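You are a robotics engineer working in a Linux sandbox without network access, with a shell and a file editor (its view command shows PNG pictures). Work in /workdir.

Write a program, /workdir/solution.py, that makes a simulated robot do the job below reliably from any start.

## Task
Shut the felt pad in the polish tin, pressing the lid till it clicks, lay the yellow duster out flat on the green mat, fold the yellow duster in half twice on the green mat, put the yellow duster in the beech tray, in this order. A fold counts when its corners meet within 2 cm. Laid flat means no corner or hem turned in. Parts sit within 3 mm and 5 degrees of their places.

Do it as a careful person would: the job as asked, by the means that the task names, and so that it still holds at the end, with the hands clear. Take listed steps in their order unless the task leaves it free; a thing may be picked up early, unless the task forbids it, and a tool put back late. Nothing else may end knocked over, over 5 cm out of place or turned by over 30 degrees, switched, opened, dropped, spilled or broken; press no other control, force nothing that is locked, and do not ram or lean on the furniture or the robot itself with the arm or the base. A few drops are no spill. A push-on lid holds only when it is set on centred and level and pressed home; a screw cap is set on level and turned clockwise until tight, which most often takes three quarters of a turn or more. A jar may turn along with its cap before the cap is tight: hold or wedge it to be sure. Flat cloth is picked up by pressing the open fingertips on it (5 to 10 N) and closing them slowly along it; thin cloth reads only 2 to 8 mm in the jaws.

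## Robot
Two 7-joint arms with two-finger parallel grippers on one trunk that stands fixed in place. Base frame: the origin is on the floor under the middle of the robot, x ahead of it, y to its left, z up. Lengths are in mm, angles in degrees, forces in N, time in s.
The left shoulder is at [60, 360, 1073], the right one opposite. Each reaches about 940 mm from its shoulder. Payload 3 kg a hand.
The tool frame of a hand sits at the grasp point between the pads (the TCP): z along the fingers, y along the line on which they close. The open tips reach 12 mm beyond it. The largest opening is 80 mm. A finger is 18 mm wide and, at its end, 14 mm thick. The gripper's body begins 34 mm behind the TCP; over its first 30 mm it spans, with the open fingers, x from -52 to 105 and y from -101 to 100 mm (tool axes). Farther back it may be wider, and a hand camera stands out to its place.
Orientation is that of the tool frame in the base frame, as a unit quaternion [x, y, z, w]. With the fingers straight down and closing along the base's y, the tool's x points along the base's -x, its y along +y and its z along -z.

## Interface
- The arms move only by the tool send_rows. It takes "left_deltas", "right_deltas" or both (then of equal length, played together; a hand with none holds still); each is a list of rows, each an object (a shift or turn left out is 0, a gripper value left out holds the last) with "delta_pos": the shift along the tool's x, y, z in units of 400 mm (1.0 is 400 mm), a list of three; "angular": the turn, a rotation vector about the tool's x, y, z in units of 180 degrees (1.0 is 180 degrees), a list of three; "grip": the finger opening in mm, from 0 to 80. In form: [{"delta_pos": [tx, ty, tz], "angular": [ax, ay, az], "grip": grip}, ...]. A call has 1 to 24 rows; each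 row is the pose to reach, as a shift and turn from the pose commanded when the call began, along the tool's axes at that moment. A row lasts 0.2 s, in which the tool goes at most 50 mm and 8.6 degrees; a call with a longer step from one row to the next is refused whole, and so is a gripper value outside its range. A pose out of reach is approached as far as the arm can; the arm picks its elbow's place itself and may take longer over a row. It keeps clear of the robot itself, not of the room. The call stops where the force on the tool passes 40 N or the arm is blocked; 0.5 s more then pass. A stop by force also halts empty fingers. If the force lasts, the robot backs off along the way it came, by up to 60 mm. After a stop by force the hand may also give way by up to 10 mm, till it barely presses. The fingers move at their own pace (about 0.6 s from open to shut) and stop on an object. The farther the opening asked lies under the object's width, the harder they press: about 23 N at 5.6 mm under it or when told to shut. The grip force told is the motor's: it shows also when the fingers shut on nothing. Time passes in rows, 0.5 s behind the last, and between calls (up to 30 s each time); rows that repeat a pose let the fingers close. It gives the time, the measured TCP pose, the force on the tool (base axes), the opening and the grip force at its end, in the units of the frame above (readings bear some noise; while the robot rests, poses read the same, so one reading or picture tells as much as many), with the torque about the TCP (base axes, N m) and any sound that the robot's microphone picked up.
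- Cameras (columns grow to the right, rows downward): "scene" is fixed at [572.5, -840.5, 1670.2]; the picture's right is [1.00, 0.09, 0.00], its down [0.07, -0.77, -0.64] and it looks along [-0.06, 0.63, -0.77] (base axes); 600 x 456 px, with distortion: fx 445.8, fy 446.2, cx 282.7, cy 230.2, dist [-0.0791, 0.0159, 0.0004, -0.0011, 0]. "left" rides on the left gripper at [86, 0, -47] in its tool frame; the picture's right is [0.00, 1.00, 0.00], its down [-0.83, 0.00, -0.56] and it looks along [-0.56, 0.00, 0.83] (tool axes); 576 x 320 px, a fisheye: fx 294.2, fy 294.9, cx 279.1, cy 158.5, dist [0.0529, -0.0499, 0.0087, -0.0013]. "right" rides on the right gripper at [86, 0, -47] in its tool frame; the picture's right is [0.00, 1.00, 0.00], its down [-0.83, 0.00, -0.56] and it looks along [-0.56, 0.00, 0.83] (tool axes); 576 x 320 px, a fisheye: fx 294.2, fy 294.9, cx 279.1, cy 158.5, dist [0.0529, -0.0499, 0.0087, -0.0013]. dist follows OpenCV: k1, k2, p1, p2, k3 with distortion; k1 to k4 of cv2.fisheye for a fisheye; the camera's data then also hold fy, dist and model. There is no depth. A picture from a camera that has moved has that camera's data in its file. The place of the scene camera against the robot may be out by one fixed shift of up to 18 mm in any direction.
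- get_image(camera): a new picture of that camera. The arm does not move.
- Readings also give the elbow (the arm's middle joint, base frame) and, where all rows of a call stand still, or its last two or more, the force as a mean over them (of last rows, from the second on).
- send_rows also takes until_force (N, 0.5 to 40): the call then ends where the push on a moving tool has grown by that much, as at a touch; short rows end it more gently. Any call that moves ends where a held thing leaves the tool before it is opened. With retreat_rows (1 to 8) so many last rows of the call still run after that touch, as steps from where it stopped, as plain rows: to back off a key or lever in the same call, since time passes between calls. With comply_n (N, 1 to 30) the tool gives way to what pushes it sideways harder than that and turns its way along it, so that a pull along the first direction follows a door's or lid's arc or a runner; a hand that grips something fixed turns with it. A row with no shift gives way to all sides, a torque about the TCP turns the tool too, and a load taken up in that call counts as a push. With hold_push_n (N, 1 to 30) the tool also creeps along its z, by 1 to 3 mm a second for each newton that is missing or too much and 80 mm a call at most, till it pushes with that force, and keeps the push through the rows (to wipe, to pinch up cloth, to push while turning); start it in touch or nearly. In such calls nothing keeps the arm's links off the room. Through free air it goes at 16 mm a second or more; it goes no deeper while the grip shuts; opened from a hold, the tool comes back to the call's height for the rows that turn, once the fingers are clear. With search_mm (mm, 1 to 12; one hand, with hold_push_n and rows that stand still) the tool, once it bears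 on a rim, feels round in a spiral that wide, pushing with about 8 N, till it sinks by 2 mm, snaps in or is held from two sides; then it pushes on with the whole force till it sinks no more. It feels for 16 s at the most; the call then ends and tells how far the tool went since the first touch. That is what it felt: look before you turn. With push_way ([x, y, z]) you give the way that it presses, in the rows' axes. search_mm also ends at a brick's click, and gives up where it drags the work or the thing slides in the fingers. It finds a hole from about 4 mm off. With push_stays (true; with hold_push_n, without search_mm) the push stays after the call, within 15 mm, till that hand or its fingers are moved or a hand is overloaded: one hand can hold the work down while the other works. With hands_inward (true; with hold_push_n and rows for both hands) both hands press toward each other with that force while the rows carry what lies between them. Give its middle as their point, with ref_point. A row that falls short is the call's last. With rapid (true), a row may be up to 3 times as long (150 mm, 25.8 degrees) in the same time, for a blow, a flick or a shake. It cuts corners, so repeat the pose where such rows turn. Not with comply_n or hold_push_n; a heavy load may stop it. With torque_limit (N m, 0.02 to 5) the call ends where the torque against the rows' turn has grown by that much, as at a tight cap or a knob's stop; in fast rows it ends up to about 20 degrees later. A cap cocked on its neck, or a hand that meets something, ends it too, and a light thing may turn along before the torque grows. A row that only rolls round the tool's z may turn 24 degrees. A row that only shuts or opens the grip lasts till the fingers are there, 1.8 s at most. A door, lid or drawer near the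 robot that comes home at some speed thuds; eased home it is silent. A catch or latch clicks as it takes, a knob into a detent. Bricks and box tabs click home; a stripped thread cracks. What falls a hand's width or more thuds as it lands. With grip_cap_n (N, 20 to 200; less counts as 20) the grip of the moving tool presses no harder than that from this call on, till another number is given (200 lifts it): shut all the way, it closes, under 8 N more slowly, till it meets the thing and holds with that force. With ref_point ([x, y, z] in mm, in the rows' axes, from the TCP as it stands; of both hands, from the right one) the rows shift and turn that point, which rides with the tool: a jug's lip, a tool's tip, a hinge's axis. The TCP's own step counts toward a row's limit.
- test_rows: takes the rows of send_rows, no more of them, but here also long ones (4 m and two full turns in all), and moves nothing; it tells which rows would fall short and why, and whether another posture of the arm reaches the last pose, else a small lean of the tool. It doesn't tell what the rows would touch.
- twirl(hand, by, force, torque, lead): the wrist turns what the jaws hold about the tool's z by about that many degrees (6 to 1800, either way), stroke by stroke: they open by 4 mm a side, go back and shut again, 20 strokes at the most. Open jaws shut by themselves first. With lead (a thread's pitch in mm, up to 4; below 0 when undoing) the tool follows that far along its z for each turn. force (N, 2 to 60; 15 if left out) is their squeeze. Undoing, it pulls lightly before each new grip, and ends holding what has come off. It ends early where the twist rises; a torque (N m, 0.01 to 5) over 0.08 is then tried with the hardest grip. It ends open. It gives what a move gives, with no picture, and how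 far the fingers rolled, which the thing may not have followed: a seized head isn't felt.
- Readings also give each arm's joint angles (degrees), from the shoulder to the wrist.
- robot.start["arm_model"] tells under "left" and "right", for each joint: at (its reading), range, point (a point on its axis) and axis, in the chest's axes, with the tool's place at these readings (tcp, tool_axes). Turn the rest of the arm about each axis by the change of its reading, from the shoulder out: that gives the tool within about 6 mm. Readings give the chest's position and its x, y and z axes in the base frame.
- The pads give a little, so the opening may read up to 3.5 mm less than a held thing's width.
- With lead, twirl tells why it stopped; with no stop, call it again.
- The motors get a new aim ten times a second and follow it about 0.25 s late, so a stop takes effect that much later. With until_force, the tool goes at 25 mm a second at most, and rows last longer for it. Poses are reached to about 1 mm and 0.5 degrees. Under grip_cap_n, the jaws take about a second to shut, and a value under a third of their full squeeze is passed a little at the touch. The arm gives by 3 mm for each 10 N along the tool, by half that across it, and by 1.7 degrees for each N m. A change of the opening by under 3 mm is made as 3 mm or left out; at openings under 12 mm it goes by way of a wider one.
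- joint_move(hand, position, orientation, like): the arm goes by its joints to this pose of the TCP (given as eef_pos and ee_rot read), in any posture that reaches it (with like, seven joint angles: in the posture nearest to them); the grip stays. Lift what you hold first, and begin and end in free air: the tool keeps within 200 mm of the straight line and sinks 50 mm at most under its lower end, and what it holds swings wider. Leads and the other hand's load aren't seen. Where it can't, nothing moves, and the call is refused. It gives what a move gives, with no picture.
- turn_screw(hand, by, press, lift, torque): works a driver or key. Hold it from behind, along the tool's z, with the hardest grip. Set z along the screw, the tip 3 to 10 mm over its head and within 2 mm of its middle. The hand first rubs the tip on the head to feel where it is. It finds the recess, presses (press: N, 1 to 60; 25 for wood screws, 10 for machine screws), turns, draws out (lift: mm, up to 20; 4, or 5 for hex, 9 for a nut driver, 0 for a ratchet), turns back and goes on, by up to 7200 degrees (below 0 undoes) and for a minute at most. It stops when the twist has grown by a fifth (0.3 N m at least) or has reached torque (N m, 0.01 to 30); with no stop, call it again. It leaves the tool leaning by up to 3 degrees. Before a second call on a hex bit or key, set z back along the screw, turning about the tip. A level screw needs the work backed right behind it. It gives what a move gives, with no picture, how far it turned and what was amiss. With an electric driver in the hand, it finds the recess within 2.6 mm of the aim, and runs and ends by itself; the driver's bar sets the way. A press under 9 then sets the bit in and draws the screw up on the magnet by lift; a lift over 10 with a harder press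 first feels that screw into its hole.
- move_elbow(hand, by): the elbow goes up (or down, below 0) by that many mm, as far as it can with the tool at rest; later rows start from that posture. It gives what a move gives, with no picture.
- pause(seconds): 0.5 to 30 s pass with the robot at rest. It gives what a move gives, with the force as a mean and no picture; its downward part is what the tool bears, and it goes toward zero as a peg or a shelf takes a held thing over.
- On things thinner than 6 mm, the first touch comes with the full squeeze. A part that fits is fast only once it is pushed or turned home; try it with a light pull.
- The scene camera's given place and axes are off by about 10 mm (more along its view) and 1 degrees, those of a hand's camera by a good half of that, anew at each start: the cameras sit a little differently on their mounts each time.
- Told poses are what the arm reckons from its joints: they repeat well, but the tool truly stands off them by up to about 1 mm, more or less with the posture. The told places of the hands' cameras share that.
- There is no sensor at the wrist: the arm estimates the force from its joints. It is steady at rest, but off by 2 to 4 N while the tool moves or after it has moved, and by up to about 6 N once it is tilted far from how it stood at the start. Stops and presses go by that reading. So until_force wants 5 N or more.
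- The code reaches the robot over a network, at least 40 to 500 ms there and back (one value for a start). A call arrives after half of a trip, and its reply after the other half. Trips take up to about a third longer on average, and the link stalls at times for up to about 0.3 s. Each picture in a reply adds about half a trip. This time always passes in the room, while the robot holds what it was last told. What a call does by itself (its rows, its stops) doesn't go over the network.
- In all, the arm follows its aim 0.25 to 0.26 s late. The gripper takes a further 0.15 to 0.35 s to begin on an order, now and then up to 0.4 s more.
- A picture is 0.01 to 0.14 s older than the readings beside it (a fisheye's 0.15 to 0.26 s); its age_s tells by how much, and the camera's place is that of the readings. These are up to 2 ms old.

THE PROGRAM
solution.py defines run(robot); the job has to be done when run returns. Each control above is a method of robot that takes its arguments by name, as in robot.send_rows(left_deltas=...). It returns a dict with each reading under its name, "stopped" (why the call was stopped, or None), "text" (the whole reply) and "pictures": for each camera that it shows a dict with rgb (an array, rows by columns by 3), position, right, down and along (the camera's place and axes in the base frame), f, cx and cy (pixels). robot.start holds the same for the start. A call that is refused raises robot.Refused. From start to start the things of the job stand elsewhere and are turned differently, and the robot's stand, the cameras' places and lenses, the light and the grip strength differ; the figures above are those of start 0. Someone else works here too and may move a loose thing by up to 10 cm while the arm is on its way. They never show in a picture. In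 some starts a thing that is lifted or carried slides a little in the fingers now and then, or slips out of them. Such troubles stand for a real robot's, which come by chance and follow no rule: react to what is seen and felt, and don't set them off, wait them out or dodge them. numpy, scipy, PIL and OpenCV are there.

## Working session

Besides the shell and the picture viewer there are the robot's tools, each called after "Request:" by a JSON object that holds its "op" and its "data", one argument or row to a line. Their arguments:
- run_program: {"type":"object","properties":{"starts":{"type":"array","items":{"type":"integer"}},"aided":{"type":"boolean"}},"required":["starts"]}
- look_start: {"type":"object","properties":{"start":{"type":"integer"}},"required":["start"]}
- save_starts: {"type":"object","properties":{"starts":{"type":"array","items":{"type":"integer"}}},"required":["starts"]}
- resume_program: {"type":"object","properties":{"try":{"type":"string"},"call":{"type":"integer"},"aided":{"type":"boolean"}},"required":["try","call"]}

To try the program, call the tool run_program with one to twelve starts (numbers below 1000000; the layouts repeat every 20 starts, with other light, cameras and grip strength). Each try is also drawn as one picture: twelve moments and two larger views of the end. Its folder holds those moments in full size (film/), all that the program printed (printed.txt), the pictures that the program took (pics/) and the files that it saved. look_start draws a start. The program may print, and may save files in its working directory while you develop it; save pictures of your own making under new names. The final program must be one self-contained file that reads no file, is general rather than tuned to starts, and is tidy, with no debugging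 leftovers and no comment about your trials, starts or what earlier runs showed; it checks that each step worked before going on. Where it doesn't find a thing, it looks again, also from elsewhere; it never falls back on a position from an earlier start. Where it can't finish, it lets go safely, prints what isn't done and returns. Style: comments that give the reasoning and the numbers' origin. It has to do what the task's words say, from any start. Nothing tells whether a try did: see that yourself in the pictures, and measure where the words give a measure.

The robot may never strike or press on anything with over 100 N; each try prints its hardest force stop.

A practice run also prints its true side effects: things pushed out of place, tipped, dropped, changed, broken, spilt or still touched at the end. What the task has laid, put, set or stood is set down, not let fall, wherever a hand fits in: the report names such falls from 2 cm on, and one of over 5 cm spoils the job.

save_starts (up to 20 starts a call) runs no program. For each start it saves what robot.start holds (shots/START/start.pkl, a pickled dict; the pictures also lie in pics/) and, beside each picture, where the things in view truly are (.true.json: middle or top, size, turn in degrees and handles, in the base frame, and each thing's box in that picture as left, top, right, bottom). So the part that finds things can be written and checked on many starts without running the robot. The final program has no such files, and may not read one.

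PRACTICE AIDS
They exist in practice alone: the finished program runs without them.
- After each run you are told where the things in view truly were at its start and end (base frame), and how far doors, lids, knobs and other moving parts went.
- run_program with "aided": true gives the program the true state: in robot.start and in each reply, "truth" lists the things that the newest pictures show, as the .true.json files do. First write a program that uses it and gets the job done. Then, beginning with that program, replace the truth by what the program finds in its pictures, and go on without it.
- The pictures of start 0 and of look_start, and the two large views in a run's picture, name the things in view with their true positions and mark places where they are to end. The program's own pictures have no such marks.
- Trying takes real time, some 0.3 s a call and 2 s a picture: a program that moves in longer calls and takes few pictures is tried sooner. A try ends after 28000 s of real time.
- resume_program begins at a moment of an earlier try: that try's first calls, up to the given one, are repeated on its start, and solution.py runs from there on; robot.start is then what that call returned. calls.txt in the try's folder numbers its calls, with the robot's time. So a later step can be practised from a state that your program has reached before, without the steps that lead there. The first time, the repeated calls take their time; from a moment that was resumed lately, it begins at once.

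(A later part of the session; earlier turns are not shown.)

```bash
cd /workdir && sed -n 1,420p solution.py
```

```text
"""Shut the felt pad in the polish tin; lay the duster flat on the mat, fold it twice, put it in the tray.

Everything is located with the two hand cameras, which are first calibrated against the mat's edges.
Lengths are in mm and angles in degrees, in the base frame. The bench and the mat are square to the
robot, with the mat's tray side to the right (-y) and its board side to the left (+y).
"""
from typing import NamedTuple

import cv2
import numpy as np
from scipy.ndimage import gaussian_filter1d
from scipy.optimize import least_squares
from scipy.spatial.transform import Rotation

# Sizes of the things, as measured on them. Places are never assumed.
BENCH = 740.0                      # height of the bench top; the mat adds nothing measurable
MAT = 420.0, 400.0                 # along x and along y
TRAY_SIDE, TRAY_HIGH, TRAY_WALL, TRAY_FLOOR = 236.0, 26.0, 7.0, 6.0
BOARD, BOARD_HIGH = (360.0, 170.0), 20.0
TIN_RADIUS, TIN_HIGH, TIN_MOUTH, TIN_RED = 28.0, 40.2, 24.8, 26.5   # mouth: inner radius; red: height of the paint
LID_RADIUS, LID_HIGH, SHUT_HIGH = 28.7, 14.5, 44.5                  # shut: height of the tin with its lid home
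PAD_RADIUS, PAD_HIGH = 20.0, 15.2
CLOTH = 304.0                      # side of the duster when it lies flat

TIP, FINGER = 12.0, 14.0           # the tips reach this far beyond the TCP and are this thick
HANDS = ('left', 'right')
SIDE = {'left': 1, 'right': -1}
X, Y, Z = np.eye(3)


class Unfinished(Exception):
    """A step could not be completed."""


class Stopped(Unfinished):
    """The robot broke off a move."""


class OutOfReach(Stopped):
    """An arm could not follow its line."""


# ---------------------------------------------------------------- geometry

def flat(p):
    return np.array([p[0], p[1], 0.0])


def length(v):
    return float(np.linalg.norm(v))


def unit(v):
    return flat(v) / length(flat(v))


def heading(angle):
    """Level unit vector, or one per angle."""
    a = np.radians(angle)
    return np.stack([np.cos(a), np.sin(a), np.zeros_like(a)], axis=-1)


def bearing(v):
    return float(np.degrees(np.arctan2(v[1], v[0])))


def left_of(v):
    return np.array([-v[1], v[0], 0.0])


def wrap(angle, period):
    return (angle + period / 2) % period - period / 2


class Box:
    """A level rectangle, `long` along its angle and `wide` across it."""

    def __init__(self, centre, angle, long, wide):
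        self.centre, self.angle, self.long, self.wide = flat(centre), float(angle), float(long), float(wide)
        self.along, self.across = heading(self.angle), heading(self.angle + 90)

    @classmethod
    def around(cls, points, near=0.0):
        """The smallest box around the points, with its angle within 45 degrees of `near`."""
        centre, size, angle = cv2.minAreaRect(np.float32(points[:, :2]))
        turned = near + wrap(angle - near, 90)
        swap = round((angle - turned) / 90) % 2
        return cls(centre, turned, size[swap], size[1 - swap])

    def toward(self, other, share):
        return Box(self.centre + (other.centre - self.centre) * share, self.angle + (other.angle - self.angle) * share,
                   self.long, self.wide)

    def corners(self):
        return np.array([self.centre + a * self.long / 2 * self.along + b * self.wide / 2 * self.across
                         for a, b in ((-1, -1), (1, -1), (1, 1), (-1, 1))])

    def gap(self, point):
        """Distance of a point from the box, negative inside it."""
        return -cv2.pointPolygonTest(np.float32(self.corners()[:, :2]), (float(point[0]), float(point[1])), True)

    def rim(self, count=60):
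        """Points along the four sides, with their outward normals."""
        corners = self.corners()
        share = np.linspace(0.03, 0.97, count)[:, None]
        sides = list(zip(corners, np.roll(corners, -1, axis=0)))
        return (np.vstack([p + (q - p) * share for p, q in sides]),
                np.vstack([np.tile(-left_of(unit(q - p)), (count, 1)) for p, q in sides]))


# ---------------------------------------------------------------- the arms

DOWN = Rotation.from_quat([0, 1, 0, 0])
# Joint angles with the elbow swung outward. From there a hand rolls near the trunk without straightening its wrist.
ELBOW_OUT = [-50, 45, 95, 145, -50, 60, -10]


class Aim(NamedTuple):
    """A pose of a hand, and the opening to have there (None keeps it).

    At yaw 0 the camera is on the robot's side of the fingers. A positive pitch swings the fingers
    toward the camera's side; roll swings them along the line on which they close."""
    at: np.ndarray
    yaw: float
    roll: float = 0.0
    pitch: float = 0.0
    grip: float = None

    def turn(self):
        return Rotation.from_euler('ZXY', self[1:4], degrees=True) * DOWN

    def shifted(self, by):
        return self._replace(at=self.at + by)

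    def toward(self, other, share):
        return Aim(*(a + (b - a) * share for a, b in zip(self[:4], other[:4])), other.grip)


def shoulder(hand):
    return np.array([60.0, 360.0 * SIDE[hand], 1073.0])


def spare_reach(hand, aim):
    """How far the arm is from being stretched out. The wrist lies 207 behind the TCP and 88 toward the
    shoulder, and gets 712 from the shoulder."""
    along = aim.turn().apply(Z)
    out = aim.at - shoulder(hand)
    out -= along * (out @ along)
    return 712 - length(aim.at - 207 * along - 88 * out / length(out) - shoulder(hand))


def within_reach(hand, aim):
    while spare_reach(hand, aim) < 15:
        aim = aim.shifted(5 * unit(shoulder(hand) - aim.at))
    return aim


class Arms:
    """Moves in the base frame. Every call starts from the measured pose, so no error is carried along."""

    def __init__(self, robot):
        self.robot, self.state = robot, robot.start
        self.heard = ''            # the sounds since this was last cleared

    def pose(self, hand):
        at = np.array(self.state[hand + '_eef_pos'], float)
        yaw, roll, pitch = (Rotation.from_quat(self.state[hand + '_ee_rot']) * DOWN.inv()).as_euler('ZXY', degrees=True)
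        middle = bearing(at - shoulder(hand)) - 45 * SIDE[hand]      # the middle of the last joint's range
        return Aim(at, middle + wrap(yaw - middle, 360), roll, pitch)

    def opening(self, hand):
        return self.state[hand + '_opening']

    def play(self, rows, **options):
        """One call; each row maps hands to aims. Returns whether a force ended it; any other stop is an error."""
        for hand in rows[0]:
            start = self.pose(hand)
            back = start.turn().inv()
            options[hand + '_deltas'] = [
                {'delta_pos': list(back.apply(aim.at - start.at) / 400),
                 'angular': list((back * aim.turn()).as_rotvec() / np.pi),
                 **({} if aim.grip is None else {'grip': float(aim.grip)})} for aim in (row[hand] for row in rows)]
        self.state = self.robot.send_rows(**options)
        self.heard += self.state.get('heard') or ''
        stopped = self.state['stopped']
        if stopped and 'the force on the tool' not in stopped:
            raise Stopped(f'a move was stopped ({stopped})')
        return bool(stopped)

    def rows(self, stages, step, turn):
        """Straight lines through the stages, in rows of at most `step` mm and `turn` degrees."""
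        rows, last = [], {hand: self.pose(hand) for hand in stages[0]}
        for stage in stages:
            count = int(np.ceil(max(max(length(aim.at - last[hand].at) / step,
                                        length(np.subtract(aim[1:4], last[hand][1:4])) / turn, 1)
                                    for hand, aim in stage.items())))
            rows += [{hand: last[hand].toward(aim, (i + 1) / count) for hand, aim in stage.items()} for i in range(count)]
            last = stage
        return rows

    def miss(self, stage):
        return max(length(aim.at - self.pose(hand).at) for hand, aim in stage.items())

    def move(self, *stages, step=40.0, turn=7.5, within=3.0):
        """Through free air, to within so many mm of the last stage."""
        rows = self.rows(stages, step, turn)
        while rows:
            # An arm that lags or fell short at the end of a call first catches up with its line.
            rows = self.rows(rows[:1], 45.0, 8.0) + rows[1:]
            if self.play(rows[:24]):
                if self.miss(stages[-1]) > within + 6:
                    raise Stopped('something is in the way')
                return             # a touch at the very end, as of fingertips on the cloth, means that the hand is there
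            rows = rows[24:]
        for _ in range(2):
            if self.miss(stages[-1]) > within:
                self.play(self.rows(stages[-1:], 20.0, 4.0)[:24])
        if self.miss(stages[-1]) > within + 6:
            raise OutOfReach('a place is out of reach')

    def swing(self, hand, aim):
        """By the joints, into a known posture, if there is a way. The hand may sink by 50 mm, so both ends must be high."""
        try:
            self.state = self.robot.joint_move(hand=hand, position=list(aim.at), orientation=list(aim.turn().as_quat()), like=ELBOW_OUT)
        except self.robot.Refused:
            return                 # nothing has moved; the next move shows whether the present posture will do
        if self.state['stopped']:
            raise Stopped(f"a move was stopped ({self.state['stopped']})")

    def fly(self, hand, aim, within):
        """To a high place: first up, then in a straight line or, if the wrist gets stuck on that, by the joints."""
        self.rise(hand, min(aim.at[2], BENCH + 140))
        try:
            self.move({hand: aim}, within=within)
        except OutOfReach:
            self.rise(hand, BENCH + 200)
            self.swing(hand, aim._replace(at=flat(aim.at) + max(aim.at[2], BENCH + 220) * Z))
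            self.move({hand: aim}, within=within)

    def rise(self, hand, z):
        """Straight up or, if the arm is stretched out or its shoulder wound to a limit, on a slant toward that shoulder."""
        pose = self.pose(hand)
        if pose.at[2] < z - 5:
            above = pose.shifted((z - pose.at[2]) * Z)
            try:
                self.move({hand: above}, within=20)
            except OutOfReach:
                self.move({hand: above.shifted((z - pose.at[2]) * unit(shoulder(hand) - pose.at))}, within=20)

    def feel(self, stage, force=7):
        """Slowly toward the stage; returns whether something was touched on the way."""
        return self.play(self.rows([stage], 4.0, 4.0), until_force=force)

    def grip(self, hands, opening, cap=40):
        self.state = self.robot.send_rows(**{hand + '_deltas': [{'grip': opening}] for hand in hands}, grip_cap_n=cap)

    def lift(self, hands, by):
        self.move({hand: self.pose(hand).shifted(by * Z) for hand in hands})

    def rest(self, seconds):
        self.state = self.robot.pause(seconds=seconds)

    def shot(self, hand):
        """The fisheyes' pictures are a quarter of a second old, so the arm first comes to rest."""
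        self.rest(0.5)
        return self.robot.get_image(camera=hand)['pictures'][hand]


# ---------------------------------------------------------------- pictures

# Colours are told apart by r = log(R/G) and b = log(B/G), taken relative to the grey bench, which
# neither exposure nor shadow changes much. Typical (r, b): mat (-0.3, -0.2), tray (0.3, -0.3),
# board (0.2, -0.1), duster (0.2, -0.65), inside of the tin (0.35, -0.75), lid and tin (0.8, -0.1).
COLOURS = {
    'grey': lambda r, b: (abs(r) < 0.11) & (abs(b) < 0.12),
    'green': lambda r, b: (r < -0.13) & (b < -0.04),
    'wood': lambda r, b: (r > 0.1) & (r < 0.55) & (r + b > -0.2),
    'yellow': lambda r, b: (r > 0.04) & (b < -0.28) & (r + b < -0.17),
    'amber': lambda r, b: (r > 0.12) & (b < -0.25),
    'pale': lambda r, b: (abs(r) < 0.22) & (abs(b) < 0.28),
    'red': lambda r, b: (r > 0.35) & (b > -0.4),
}
# Edges are located in plain sums of R, G and B, in which blur moves an edge to neither side.
LIGHT, REDNESS, WARMTH, DARK_RED = np.ones(3) / 3, np.array([1, -1, 0.0]), np.array([1, 0, -1.0]), np.array([-1, 0, 0.0])
NO_BLUE = np.array([2 / 3, 0, -1])           # high for both the amber and the black inside the tin, low for steel


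def chroma(rgb):
    logs = np.log(rgb + 4.0)       # the 4 counts keep the grain of dark pixels from swinging the ratios
    return logs[..., 0] - logs[..., 1], logs[..., 2] - logs[..., 1]


def bench_white(rgb):
    """Gains that make the bench grey: it is the commonest bright, nearly neutral colour in a wide view."""
    smooth = cv2.GaussianBlur(np.float32(rgb), (0, 0), 2)
    r, b = chroma(smooth)
    mode = np.zeros(2)
    for radius in (0.22, 0.16, 0.12, 0.08, 0.06):
        weight = (np.hypot(r - mode[0], b - mode[1]) < radius) * smooth[..., 1] ** 2 + 1e-9
        mode = np.array([np.average(r, weights=weight), np.average(b, weights=weight)])
    return np.float32([np.exp(-mode[0]), 1, np.exp(-mode[1])])


class Picture:
    """A picture from a hand's fisheye camera, read at points of the base frame."""

    def __init__(self, shot, white, mount):
        self.shot = shot
        self.rgb = cv2.GaussianBlur(np.float32(shot['rgb']), (0, 0), 0.8) * white
        self.remount(mount)

    def remount(self, mount):
        """mount: how the camera truly sits against its told place, as a shift and a turn in its own axes."""
        told = np.array([self.shot['right'], self.shot['down'], self.shot['along']], float)
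        self.origin = np.array(self.shot['position'], float) + mount[:3] @ told
        self.axes = Rotation.from_rotvec(mount[3:], degrees=True).as_matrix() @ told

    def sight(self, points):
        """The points in the camera's own axes."""
        return (points - self.origin) @ self.axes.T

    def colour(self, points):
        """R, G, B at the points; NaN where they are out of the picture."""
        shot, q = self.shot, self.sight(points)
        off = np.hypot(q[..., 0], q[..., 1]) + 1e-9
        angle = np.arctan2(off, q[..., 2])
        scale = angle * (1 + sum(k * angle ** (2 * i + 2) for i, k in enumerate(shot['dist']))) / off
        column = np.where(angle < 1.15, shot['f'] * scale * q[..., 0] + shot['cx'], -9)   # the lens model's range
        row = shot['fy'] * scale * q[..., 1] + shot['cy']
        shape = (-1, column.shape[-1])
        values = cv2.remap(self.rgb, np.float32(column).reshape(shape), np.float32(row).reshape(shape),
                           cv2.INTER_LINEAR, borderMode=cv2.BORDER_CONSTANT, borderValue=(np.nan,) * 3)
        return values.reshape(q.shape)

    def in_plain_view(self, points):
        """Whether all points are in the picture and above the open fingers, which begin 17 degrees under its axis."""
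        q = self.sight(points)
        behind_finger = (q[:, 1] > 0.29 * q[:, 2]) & (abs(q[:, 0]) > 0.25 * q[:, 2])
        return not (behind_finger.any() or np.isnan(self.colour(points)).any())

    def shows(self, name, points):
        return COLOURS[name](*chroma(self.colour(points)))

    def blobs(self, name, centre, reach, z, cell=2.0):
        """Outlines (level points) of the patches of a colour on the plane z around a place, largest first."""
        grid = plane(centre, reach, z, cell)
        mask = cv2.morphologyEx(np.uint8(self.shows(name, grid)), cv2.MORPH_OPEN, np.ones((3, 3), np.uint8))
        contours = cv2.findContours(mask, cv2.RETR_EXTERNAL, cv2.CHAIN_APPROX_NONE)[0]
        return [grid[c[:, 0, 1], c[:, 0, 0]] * [1, 1, 0] for c in sorted(contours, key=cv2.contourArea, reverse=True)]

    def edges(self, channel, points, normals, reach):
        """Where, along each normal, the channel falls most steeply, and how steeply (0 where unseen)."""
        pixel = np.median(np.linalg.norm(points - self.origin, axis=1)) / self.shot['f']
        steps = np.arange(-reach - 3 * pixel, reach + 3 * pixel, pixel / 3)
        profile = self.colour(points[:, None] + steps[:, None] * normals[:, None]) @ channel
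        fall = np.nan_to_num(-gaussian_filter1d(profile, 2.5, axis=1, order=1, mode='nearest')) * 3
        peak = np.argmax(fall[:, 9:-9], axis=1) + 9
        before, top, after = (fall[np.arange(len(points)), peak + k] for k in (-1, 0, 1))
        shift = np.clip((after - before) / (2 * np.maximum(2 * top - before - after, 1e-6)), -1, 1)
        return steps[peak] + shift * pixel / 3, top

    def silhouette(self, points, normals, low, high):
        """An upright wall shows its foot on the side that faces the camera, and its top on the other."""
        facing = np.sum((self.origin - points) * normals, axis=1) > 0
        return points + np.where(facing, low, high)[:, None] * Z


def plane(centre, reach, z, cell):
    steps = np.arange(-reach, reach + cell / 2, cell)
    x, y = np.meshgrid(centre[0] + steps, centre[1] + steps)
    return np.stack([x, y, np.full_like(x, z)], axis=-1)


def area(outline):
    return cv2.contourArea(np.float32(outline[:, :2]))


def robust_fit(design, offsets, scale):
    """Least squares that gives up on the points that lie well over `scale` off. Also marks those that fit."""
    fit = np.zeros(design.shape[1])
    for widen in (8, 4, 2, 1, 1, 1):
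        weight = 1 / (1 + ((offsets - design @ fit) / (scale * widen)) ** 2)
        fit = np.linalg.lstsq(design * weight[:, None], offsets * weight, rcond=1e-3)[0]
    return fit, abs(offsets - design @ fit) < 2 * scale


# ---------------------------------------------------------------- finding the things

def find_mat(pictures, centre, reach):
    """Rough extent of the mat: the bounds of the large green patches. Things on it only cut into its sides."""
    patches = [o for p in pictures for o in p.blobs('green', centre, reach, BENCH, 4.0)[:1] if area(o) > 200 ** 2]
    if not patches:
        return None
    points = np.vstack(patches)
    low, high = np.percentile(points, 2, axis=0), np.percentile(points, 98, axis=0)
    return Box((low + high) / 2, 0, *MAT)


def calibrate(pictures, mat):
    """Fit both cameras' mounts and the mat's place so that all pictures agree on where the mat's sides are.

    The told camera places are out by some 6 mm and 0.6 degrees, several times what the lid and the hems
    allow. Turning the hand between pictures separates a camera's shift from the mat's; changing its height
    separates shift from tilt. Returns the mounts, the mat and the typical miss in pixels."""
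    guess = np.concatenate([np.zeros(12), mat.centre[:2]])
    for reach in (24, 5):
        points, normals = mat.rim()
        seen = []
        for hand, picture in pictures:
            offset, steep = picture.edges(DARK_RED, points + BENCH * Z, normals, reach)
            found = points + BENCH * Z + offset[:, None] * normals
            keep = (steep > 3) & picture.shows('green', found - 7 * normals) & picture.shows('grey', found + 7 * normals)
            seen.append((HANDS.index(hand), picture, picture.sight(found[keep]), normals[keep], points[keep] - mat.centre))

        def misses(trial):
            parts = [0.2 * trial[:12] / np.tile([6, 6, 6, 0.6, 0.6, 0.6], 2)]     # a weak pull to the told places
            for index, picture, rays, outward, rim in seen:
                picture.remount(trial[6 * index:6 * index + 6])
                rays = rays @ picture.axes
                rays = rays * ((BENCH - picture.origin[2]) / rays[:, 2:])
```

View /workdir/viz/audit.png

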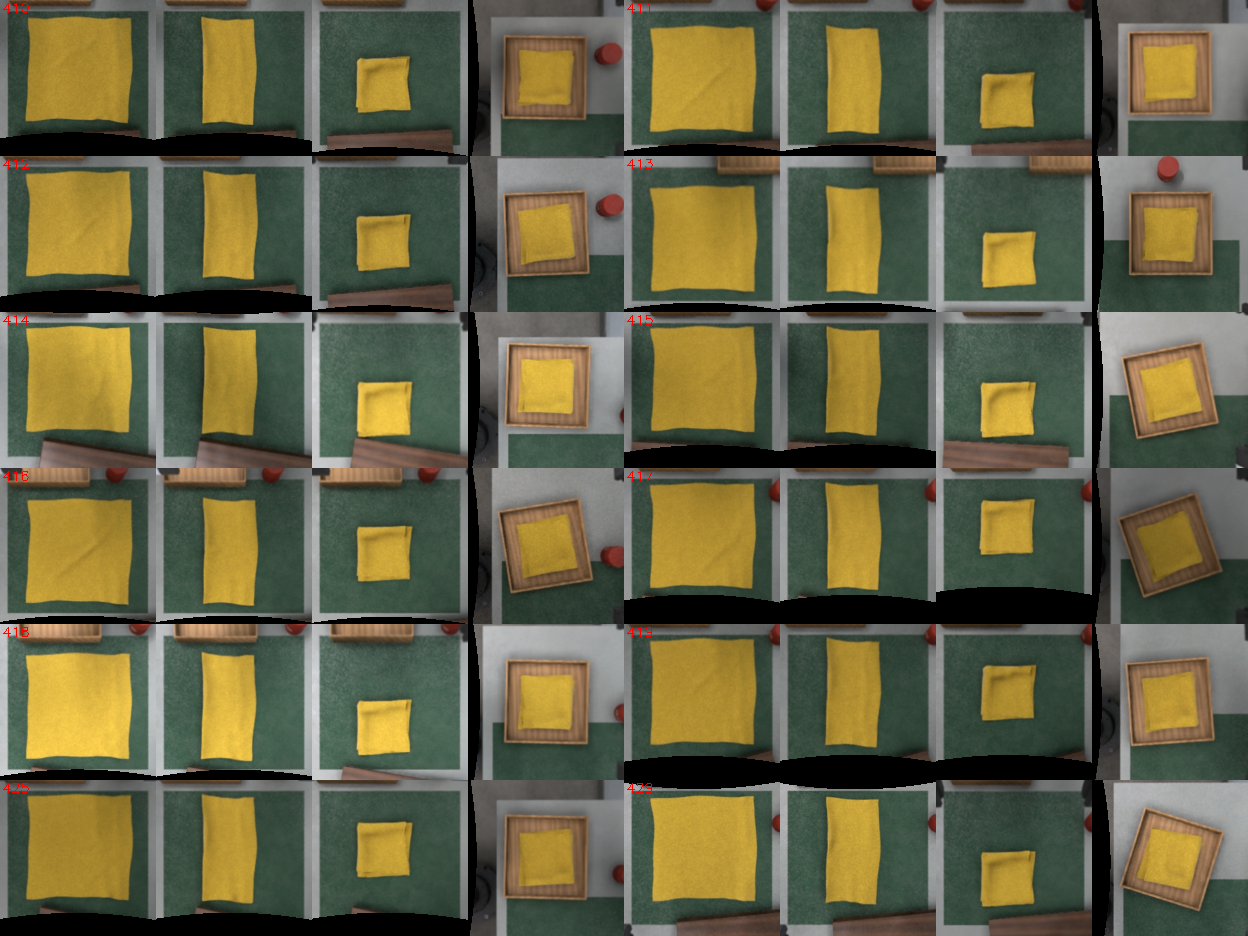

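```bash
cd /workdir && sed -n 420,800p solution.py
```

```text
                rays = rays * ((BENCH - picture.origin[2]) / rays[:, 2:])
                miss = np.sum((picture.origin + rays - flat(trial[12:]) - rim) * outward, axis=1)
                parts.append(miss * picture.shot['f'] / np.linalg.norm(rays, axis=1))
            return np.concatenate(parts)

        for scale in (4.0, 0.5):
            guess = least_squares(misses, guess, loss='cauchy', f_scale=scale).x
        left = abs(misses(guess)[12:])
        mat = Box(guess[12:], 0, *MAT)
    return dict(zip(HANDS, guess[:12].reshape(2, 6))), mat, np.median(left) if len(left) > 300 else np.inf


def find_bench_edge(pictures, mat):
    """x of the bench's near edge: the drop in brightness beyond the grey strip in front of the mat."""
    points = mat.centre + BENCH * Z - (mat.long / 2 + 28) * X + np.linspace(-200, 200, 80)[:, None] * Y
    found = []
    for picture in pictures:
        offset, steep = picture.edges(LIGHT, points, np.tile(-X, (len(points), 1)), 18)
        edge = points - offset[:, None] * X
        found += list(edge[(steep > 4) & picture.shows('grey', edge + 7 * X), 0])
    return float(np.median(found)) if len(found) > 20 else None


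def find_tray(picture, near, reach=350):
    for outline in picture.blobs('wood', near, reach, BENCH + TRAY_HIGH / 2):
        box = Box.around(outline)
        if max(abs(box.long - TRAY_SIDE), abs(box.wide - TRAY_SIDE)) > 30:
            continue
        for search in (14, 5):
            box = Box(box.centre, box.angle, TRAY_SIDE, TRAY_SIDE)
            points, normals = box.rim(40)
            offset, steep = picture.edges(WARMTH, picture.silhouette(points, normals, BENCH, BENCH + TRAY_HIGH), normals, search)
            lever = np.cross(points - box.centre, normals)[:, 2] * np.radians(1)
            keep = steep > 2
            fit, good = robust_fit(np.c_[normals[:, :2], lever, np.ones(len(lever))][keep], offset[keep], 1.2)
            box = Box(box.centre + flat(fit), box.angle + fit[2], TRAY_SIDE, TRAY_SIDE)
        if good.sum() > 70:
            return box
    return None


def find_board(picture, near):
    """The rectangle that covers most wood and least bench or mat. What the duster hides counts for nothing."""
    def best(centre, reach, cell, angles):
        fits = []
        for angle in angles:
            grid = plane(np.zeros(3), reach, 0, cell) @ [heading(angle), heading(angle + 90), Z] + centre + (BENCH + BOARD_HIGH) * Z
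            r, b = chroma(picture.colour(grid))
            wood, bare = COLOURS['wood'](r, b), COLOURS['grey'](r, b) | COLOURS['green'](r, b)
            size = int(BOARD[0] / cell), int(BOARD[1] / cell)
            wood, bare = (cv2.blur(np.float32(mask), size, borderType=cv2.BORDER_CONSTANT) for mask in (wood, bare))
            peak = np.unravel_index(np.argmax(wood - bare), wood.shape)
            fits.append((wood[peak], bare[peak], Box(grid[peak], angle, *BOARD)))
        return max(fits, key=lambda fit: fit[0] - fit[1])

    board = best(near, 400, 170 / 35, range(-40, 41, 4))[2]
    wood, bare, board = best(board.centre, 205, 170 / 85, board.angle + np.arange(-4, 4.1, 0.5))
    # Glare makes up to a sixth of the polished top look bare. The tray is of wood too, but lies beyond the mat.
    sound = wood > 0.25 and bare < 0.2 and board.centre[1] > near[1] - 200
    return board if sound and picture.in_plain_view(board.corners() + (BENCH + BOARD_HIGH) * Z) else None


def find_duster(picture, near, high):
    """Outline of the duster, taken to lie so high above the bench, or None."""
    patches = picture.blobs('yellow', near, 400, BENCH + high, 1.5)
    return patches[0] if patches and area(patches[0]) > 110 ** 2 else None


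def corners_of(outline):
    """The points that lie farthest along the box's diagonals: near right, far right, far left, near left."""
    box = Box.around(outline)
    return np.array([outline[np.argmax(outline @ (a * box.along + b * box.across))]
                     for a, b in ((-1, -1), (1, -1), (1, 1), (-1, 1))])


def blunt_corners(outline):
    """Which corners are turned in. 8 mm from its tip a right angle is 16 mm wide, and blur adds up to 7 mm."""
    corners = corners_of(outline)
    ways = [unit(corner - corners.mean(axis=0)) for corner in corners]
    return [index for index, (corner, way) in enumerate(zip(corners, ways))
            if np.ptp(outline[(corner - outline) @ way < 8] @ left_of(way)) > 27]


class Ring(NamedTuple):
    """An outline of a round thing: an upright wall from `foot` to `top` above the bench, across which `channel` falls."""
    radius: float
    foot: float
    top: float
    channel: np.ndarray
    near_only: bool = False        # only the side toward the camera shows it


class Round(NamedTuple):
    """A round thing shows a disc of its colour that stands out by `contrast` in a sum of the logs of R, G and B."""
    radius: float
    high: float
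    colour: str
    logs: tuple
    contrast: float
    rings: list


TIN_WALL = [Ring(TIN_RADIUS, 0, 0, REDNESS, True), Ring(TIN_RADIUS, TIN_RED, TIN_RED, -REDNESS, True)]
TIN_RINGS = TIN_WALL + [Ring(TIN_MOUTH, TIN_HIGH, TIN_HIGH, NO_BLUE)]
ROUND = {
    'pad': Round(PAD_RADIUS, PAD_HIGH, 'pale', (0.5, 0.5, 0), 0.06, [Ring(PAD_RADIUS, PAD_HIGH, PAD_HIGH, LIGHT)]),
    'lid': Round(LID_RADIUS, LID_HIGH, 'red', (1, -2, 1), 0.3, [Ring(LID_RADIUS, 0, LID_HIGH, REDNESS)]),
    'empty tin': Round(TIN_MOUTH, TIN_HIGH, 'amber', (0, 1, -1), 0.2, TIN_RINGS),
    'filled tin': Round(PAD_RADIUS, TIN_HIGH - 2, 'pale', (0.5, 0.5, 0), 0.06, TIN_RINGS),
    'shut tin': Round(LID_RADIUS, SHUT_HIGH, 'red', (1, -2, 1), 0.3,
                      [Ring(LID_RADIUS, SHUT_HIGH - LID_HIGH, SHUT_HIGH, REDNESS)]),
}


def discs(picture, thing, near, reach):
    """Places where a disc of the thing's size stands out on most sides, the clearest first."""
    grid = plane(near, reach, BENCH + thing.high, 2.0)
    value = cv2.GaussianBlur(np.log(picture.colour(grid) + 4) @ thing.logs, (0, 0), 0.8)

    def around(radius):
        shifts = np.int_(np.round(radius / 2 * heading(np.arange(0.0, 360, 30))[:, :2]))
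        return np.array([np.roll(value, shift, (1, 0)) for shift in shifts])

    # The weakest third of the directions is left out: the thing's own wall shows there.
    contrast = np.sort(np.nan_to_num(around(thing.radius - 5) - around(thing.radius + 5)), axis=0)[4:].mean(axis=0) \
        * (np.sort(np.nan_to_num(value - around(thing.radius + 5)), axis=0)[4] > thing.contrast)
    peaks = (contrast > thing.contrast) & (contrast == cv2.dilate(contrast, np.ones((21, 21), np.uint8)))
    peaks &= cv2.blur(np.float32(picture.shows(thing.colour, grid)), (9, 9)) > 0.6
    return [flat(p) for p in grid[peaks][np.argsort(-contrast[peaks])]]


def fit_rings(picture, centre, rings):
    """Centre of a round thing from its outlines, and the share of their points that agree with it."""
    normals = heading(np.arange(0.0, 360, 5))
    pixel = length(picture.origin - centre - BENCH * Z) / picture.shot['f']
    for search in (8.0, 4.0, 2.0):
        toward = flat(picture.origin - centre)
        facing = normals @ toward > max(TIN_RADIUS + 8, 0.35 * length(toward))     # from straight above, no wall shows
        design, offsets, total = [], [], 0
        for ring in rings:
            if ring.near_only and not facing.any():
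                continue
            chosen = normals[facing] if ring.near_only else normals
            points = picture.silhouette(centre + ring.radius * chosen, chosen, BENCH + ring.foot, BENCH + ring.top)
            offset, steep = picture.edges(ring.channel, points, chosen, search)
            keep = steep > max(1.5, 0.25 * np.percentile(steep, 75))
            design.append(chosen[keep, :2])
            offsets.append(offset[keep])
            total += len(chosen)
        if not total:
            return centre, 0.0
        fit, good = robust_fit(np.vstack(design), np.concatenate(offsets), 0.3 * pixel + search / 5)
        centre = centre + flat(fit)
    return centre, good.sum() / total


def find_round(picture, name, near, reach):
    """Centre of the pad, the lid or the tin, or None. Discs propose places; the outlines decide."""
    fits = [fit_rings(picture, place, ROUND[name].rings) for place in discs(picture, ROUND[name], near, reach)[:12]]
    centre, share = max(fits, key=lambda fit: fit[1], default=(None, 0))
    return centre if share > 0.62 else None      # a like thing of another height agrees in three fifths of the points at most


# ---------------------------------------------------------------- planning

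class Grasp(NamedTuple):
    """How a round thing is taken: height of the TCP above the bench, jaw opening before, grip force."""
    high: float
    opening: float
    force: float


# The pad is held by its upper edge so that it hangs into the tin while the tips stay above the rim.
# The lid is held with the tips 4 mm above its skirt's edge.
GRASPS = {'pad': Grasp(22.5, 56, 20), 'lid': Grasp(16, 74, 40), 'tin': Grasp(34, 74, 40)}
CARRY = BENCH + 78                 # a held pad passes 15 mm over the tin's rim, and has not far to fall


def plan_grasp(place, grasp, lean, others, tray, yaw_now, spare):
    """The reachable aim at a round thing that keeps fingers and palm clearest of its neighbours, or None."""
    fingers = [(x, side * (grasp.opening / 2 + y), TIP) for x in (-9, 9) for y in (0, FINGER) for side in (-1, 1)]
    palm = [(x, y, -34) for x in (-52, 0, 52, 105) for y in (-100, -50, 0, 50, 100)]
    choices = []
    for yaw in bearing(place - shoulder('right')) + np.arange(20, 201, 10):      # within the last joint's range
        aim = Aim(place + (BENCH + grasp.high) * Z, yaw, pitch=lean)
        if spare_reach('right', aim) > spare:
            room = min(min([max(tray.gap(p), p[2] - BENCH - TRAY_HIGH)] +
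                           [max(length(flat(p) - other) - LID_RADIUS, p[2] - BENCH - high) for other, high in others])
                       for p in aim.at + aim.turn().apply(fingers + palm))
            choices.append((abs(yaw - yaw_now) / 100 - min(room, 8), aim))
    return min(choices, key=lambda choice: choice[0], default=(None, None))[1]


def tray_at(x, y, angle):
    return Box((x, y), angle, TRAY_SIDE, TRAY_SIDE)


def right_of(tray, limit):
    """Poses of the tray that lie just to the right of y = limit."""
    return [tray_at(tray.centre[0] + forward, limit - tray_at(0, 0, angle).corners()[:, 1].max(), angle)
            for angle in (tray.angle, tray.angle / 2, 0) for forward in range(-30, 201, 10)]


def plan_tray_route(tray, ends, tin):
    """The stops of the shortest way, straight or round a corner, to slide the tray past the tin to one of the ends, or None."""
    routes = []
    for end in ends:
        for route in ([end], [tray_at(end.centre[0], tray.centre[1], end.angle), end],
                      [tray_at(tray.centre[0], end.centre[1], tray.angle), end]):
            legs = list(zip([tray] + route, route))
            gap = min(a.toward(b, share).gap(tin) - LID_RADIUS for a, b in legs for share in np.linspace(0.1, 1, 10))
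            cost = sum(length(b.centre - a.centre) + abs(b.angle - a.angle) + 30 for a, b in legs)
            if gap > 8:
                routes.append((cost + 20 * max(0, 20 - gap), route))
    return min(routes, key=lambda route: route[0], default=(None, None))[1]


def is_flat(outline, leeway):
    """With 3 mm of leeway the duster is taut and square. Even with 9 mm, a hem turned in by 15 mm shortens a side too much."""
    corners = corners_of(outline)
    sides = np.linalg.norm(corners - np.roll(corners, 1, axis=0), axis=1)
    diagonals = np.linalg.norm(corners[:2] - corners[2:], axis=1)
    return sides.min() > CLOTH - 4 - leeway and diagonals.min() > CLOTH * 2 ** 0.5 - 2 - leeway \
        and np.ptp(diagonals) < 5 + leeway and area(outline) > 0.95 * CLOTH ** 2


def is_even(outline, half):
    """Whether the corners of a fold meet. A side whose ends miss by 20 mm is 10 mm longer than `half`.

    A ripple left by a pinch shortens a side without parting its corners; only a second crease takes as much as 25 mm."""
    box = Box.around(outline)
    along, across = np.array([box.along, box.across]) @ (outline - box.centre).T
    return all(-25 < np.ptp(along[side * across > box.wide / 2 - 30]) - half < 10 for side in (-1, 1))


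def upright(hand, at, turned=0.0, grip=None):
    """Fingers straight down and closing along x, with the camera on the outer side, away from the other hand."""
    return Aim(at, turned - 90 * SIDE[hand], grip=grip)


def other(hand):
    return HANDS[hand == 'left']


# ---------------------------------------------------------------- the job

ON_CLOTH = BENCH + TIP + 3         # TCP height at which upright fingertips just meet the cloth


class Job:
    def __init__(self, robot):
        self.arms = Arms(robot)
        self.white, self.mount = {}, dict.fromkeys(HANDS, np.zeros(6))
        self.mat = self.edge = self.tray = self.lane = self.hem_line = self.outline = None
        self.places = {}           # where the pad, the lid and the tin were last seen
        self.held = self.width = None      # the aim at which the round thing in the right hand was taken, and its reading
        self.tray_moves, self.tray_way_home, self.tin_home = [], [], None

    # ------------------------------------------------------------ looking

    def look(self, hand):
        shot = self.arms.shot(hand)
        if hand not in self.white:
            self.white[hand] = bench_white(shot['rgb'])
        return Picture(shot, self.white[hand], self.mount[hand])

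    def view(self, hand, aim):
        """A picture from the aim, or from as near to it as the arm gets."""
        aim = within_reach(hand, aim)
        self.stand_aside(other(hand), aim.at)
        self.arms.fly(hand, aim, 10)
        return self.look(hand)

    def stand_aside(self, hand, place):
        """Keep a hand out of the way, and out of the picture, of the other one when that goes to the place."""
        if SIDE[hand] * (self.arms.pose(hand).at - place)[1] < 370:
            self.arms.fly(hand, Aim(np.array([480, place[1] + 400 * SIDE[hand], BENCH + 270]), -60 * SIDE[hand]), 20)

    def search(self, what, hand, aims, finder):
        """Look from one place after another until the finder has the thing."""
        for aim in aims:
            found = finder(self.view(hand, aim))
            if found is not None:
                return found
        raise Unfinished(f'{what} is nowhere to be seen')

    def overhead(self, place, yaw, pitch=20):
        """From 370 mm up and pitched by 20 degrees, a camera sees 195 mm to either side of the TCP past the fingers."""
        return [Aim(flat(place) + [dx, dy, BENCH + 370], yaw + turn, pitch=pitch, grip=80)
                for dx, dy, turn in ((0, 0, 0), (0, -70, 0), (0, 70, 0), (-70, 0, -np.sign(yaw) * 60), (70, 0, 0))]

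    def survey(self):
        """Find the mat, calibrate both cameras on it, and find the bench's near edge."""
        for shift in (0, 100 * Y, -100 * X - 100 * Y):
            self.arms.move({hand: Aim(np.array([560, 280 * SIDE[hand], BENCH + 390]) + shift, 0, pitch=30, grip=80)
                            for hand in HANDS}, within=20)
            pictures = [(hand, self.look(hand)) for hand in HANDS]
            mat = find_mat([picture for _, picture in pictures], 550 * X, 450)
            if mat is None:
                continue
            for hand in HANDS:
                for forward, high, yaw, pitch in ((0, 300, 80, 20), (170, 160, 0, 20), (-130, 160, 0, 20),
                                                  (-150, 150, -90, 10), (0, 370, -90, 20)):
                    aim = Aim(mat.centre + [forward, 0, BENCH + high], yaw * SIDE[hand], pitch=pitch)
                    pictures.append((hand, self.view(hand, aim)))
            mount, self.mat, miss = calibrate(pictures, mat)
            self.edge = find_bench_edge([picture for _, picture in pictures], self.mat)
            if miss < 0.6 and self.edge is not None:
                self.mount = mount
                return
        raise Unfinished('the mat and the edge of the bench could not be made out')

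    def see_tray(self):
        near = self.tray.centre if self.tray else self.mat.centre + [-50, -280, 0]
        self.tray = self.search('the tray', 'right', self.overhead(near, 0), lambda picture: find_tray(picture, near))
        return self.tray

    def see_board(self):
        near = self.mat.centre + [40, 240, 0]
        return self.search('the board', 'left', self.overhead(near, -90), lambda picture: find_board(picture, near))

    def see_duster(self, near, high=2.0):
        """The whole outline of the duster, seen by whichever hand gets above it."""
        for _ in range(4):
            # Near the trunk the arms are cramped, and the pictures are wide enough along x.
            spot = np.array([max(near[0], self.mat.centre[0] - 60), near[1], 0])
            hand = 'left' if spare_reach('left', self.overhead(spot, -90)[0]) > 25 else 'right'

            def finder(picture):
                outline = find_duster(picture, near, high)
                return None if outline is None else (outline, picture)
            outline, picture = self.search('the duster', hand, self.overhead(spot, -90 * SIDE[hand]), finder)
            near = Box.around(outline).centre
            if picture.in_plain_view(near + (outline - near) * 1.04 + (BENCH + high) * Z):
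                break
        self.outline = outline
        return outline

    # ------------------------------------------------------------ the tin

    def seek(self, name):
        """Find a round thing anywhere on the right part of the bench."""
        aims = [Aim(self.mat.centre + [dx, dy, BENCH + 340], yaw, pitch=10)
                for dx, dy, yaw in ((110, -320, 0), (150, -330, 90), (150, -150, 45), (-30, -300, 0))]
        self.places[name.split()[-1]] = self.search(
            f'the {name}', 'right', aims, lambda picture: find_round(picture, name, self.mat.centre + [150, -300, 0], 340))

    def grasp_at(self, key, place, grasp, lean, spare=12):
        others = [(spot, SHUT_HIGH if name == 'tin' else PAD_HIGH) for name, spot in self.places.items() if name != key]
        return plan_grasp(place, grasp, lean, others, self.tray, self.arms.pose('right').yaw, spare)

    def travel(self, aim):
        """To a place among the small things, at a height that clears them all."""
        self.arms.rise('right', CARRY)
        self.arms.move({'right': aim._replace(at=flat(aim.at) + CARRY * Z)}, step=30)

    def close_look(self, aim):
        """From 40 mm behind the place, it shows in the middle of the picture and clear of what the hand holds."""
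        self.travel(within_reach('right', aim._replace(at=flat(aim.at) + 40 * heading(aim.yaw) + CARRY * Z)))
        return self.look('right')

    def approach(self, name, grasp, target=None):
        """The aim at a round thing, once a close look finds it where it was last seen. It may get moved meanwhile.

        Far things need the hand to lean outward, and what is taken with a lean is level only at that lean."""
        key = name.split()[-1]
        for _ in range(6):
            leans = [self.held.pitch] if self.held else (0, 10, 20, 30)
            plans = (self.grasp_at(key, self.places[key], grasp, lean) for lean in leans
                     if target is None or self.grasp_at(key, target, grasp, lean))
            aim = next(filter(None, plans), None)
            if aim is None:
                raise Unfinished(f'the {name} is out of reach')
            found = find_round(self.close_look(aim), name, self.places[key], 120)
            if found is None:
                self.seek(name)
                continue
            moved, self.places[key] = length(found - self.places[key]), found
            if moved < 6:
                return aim._replace(at=found + aim.at[2] * Z)
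        raise Unfinished(f'the {name} does not stay in one place')
```

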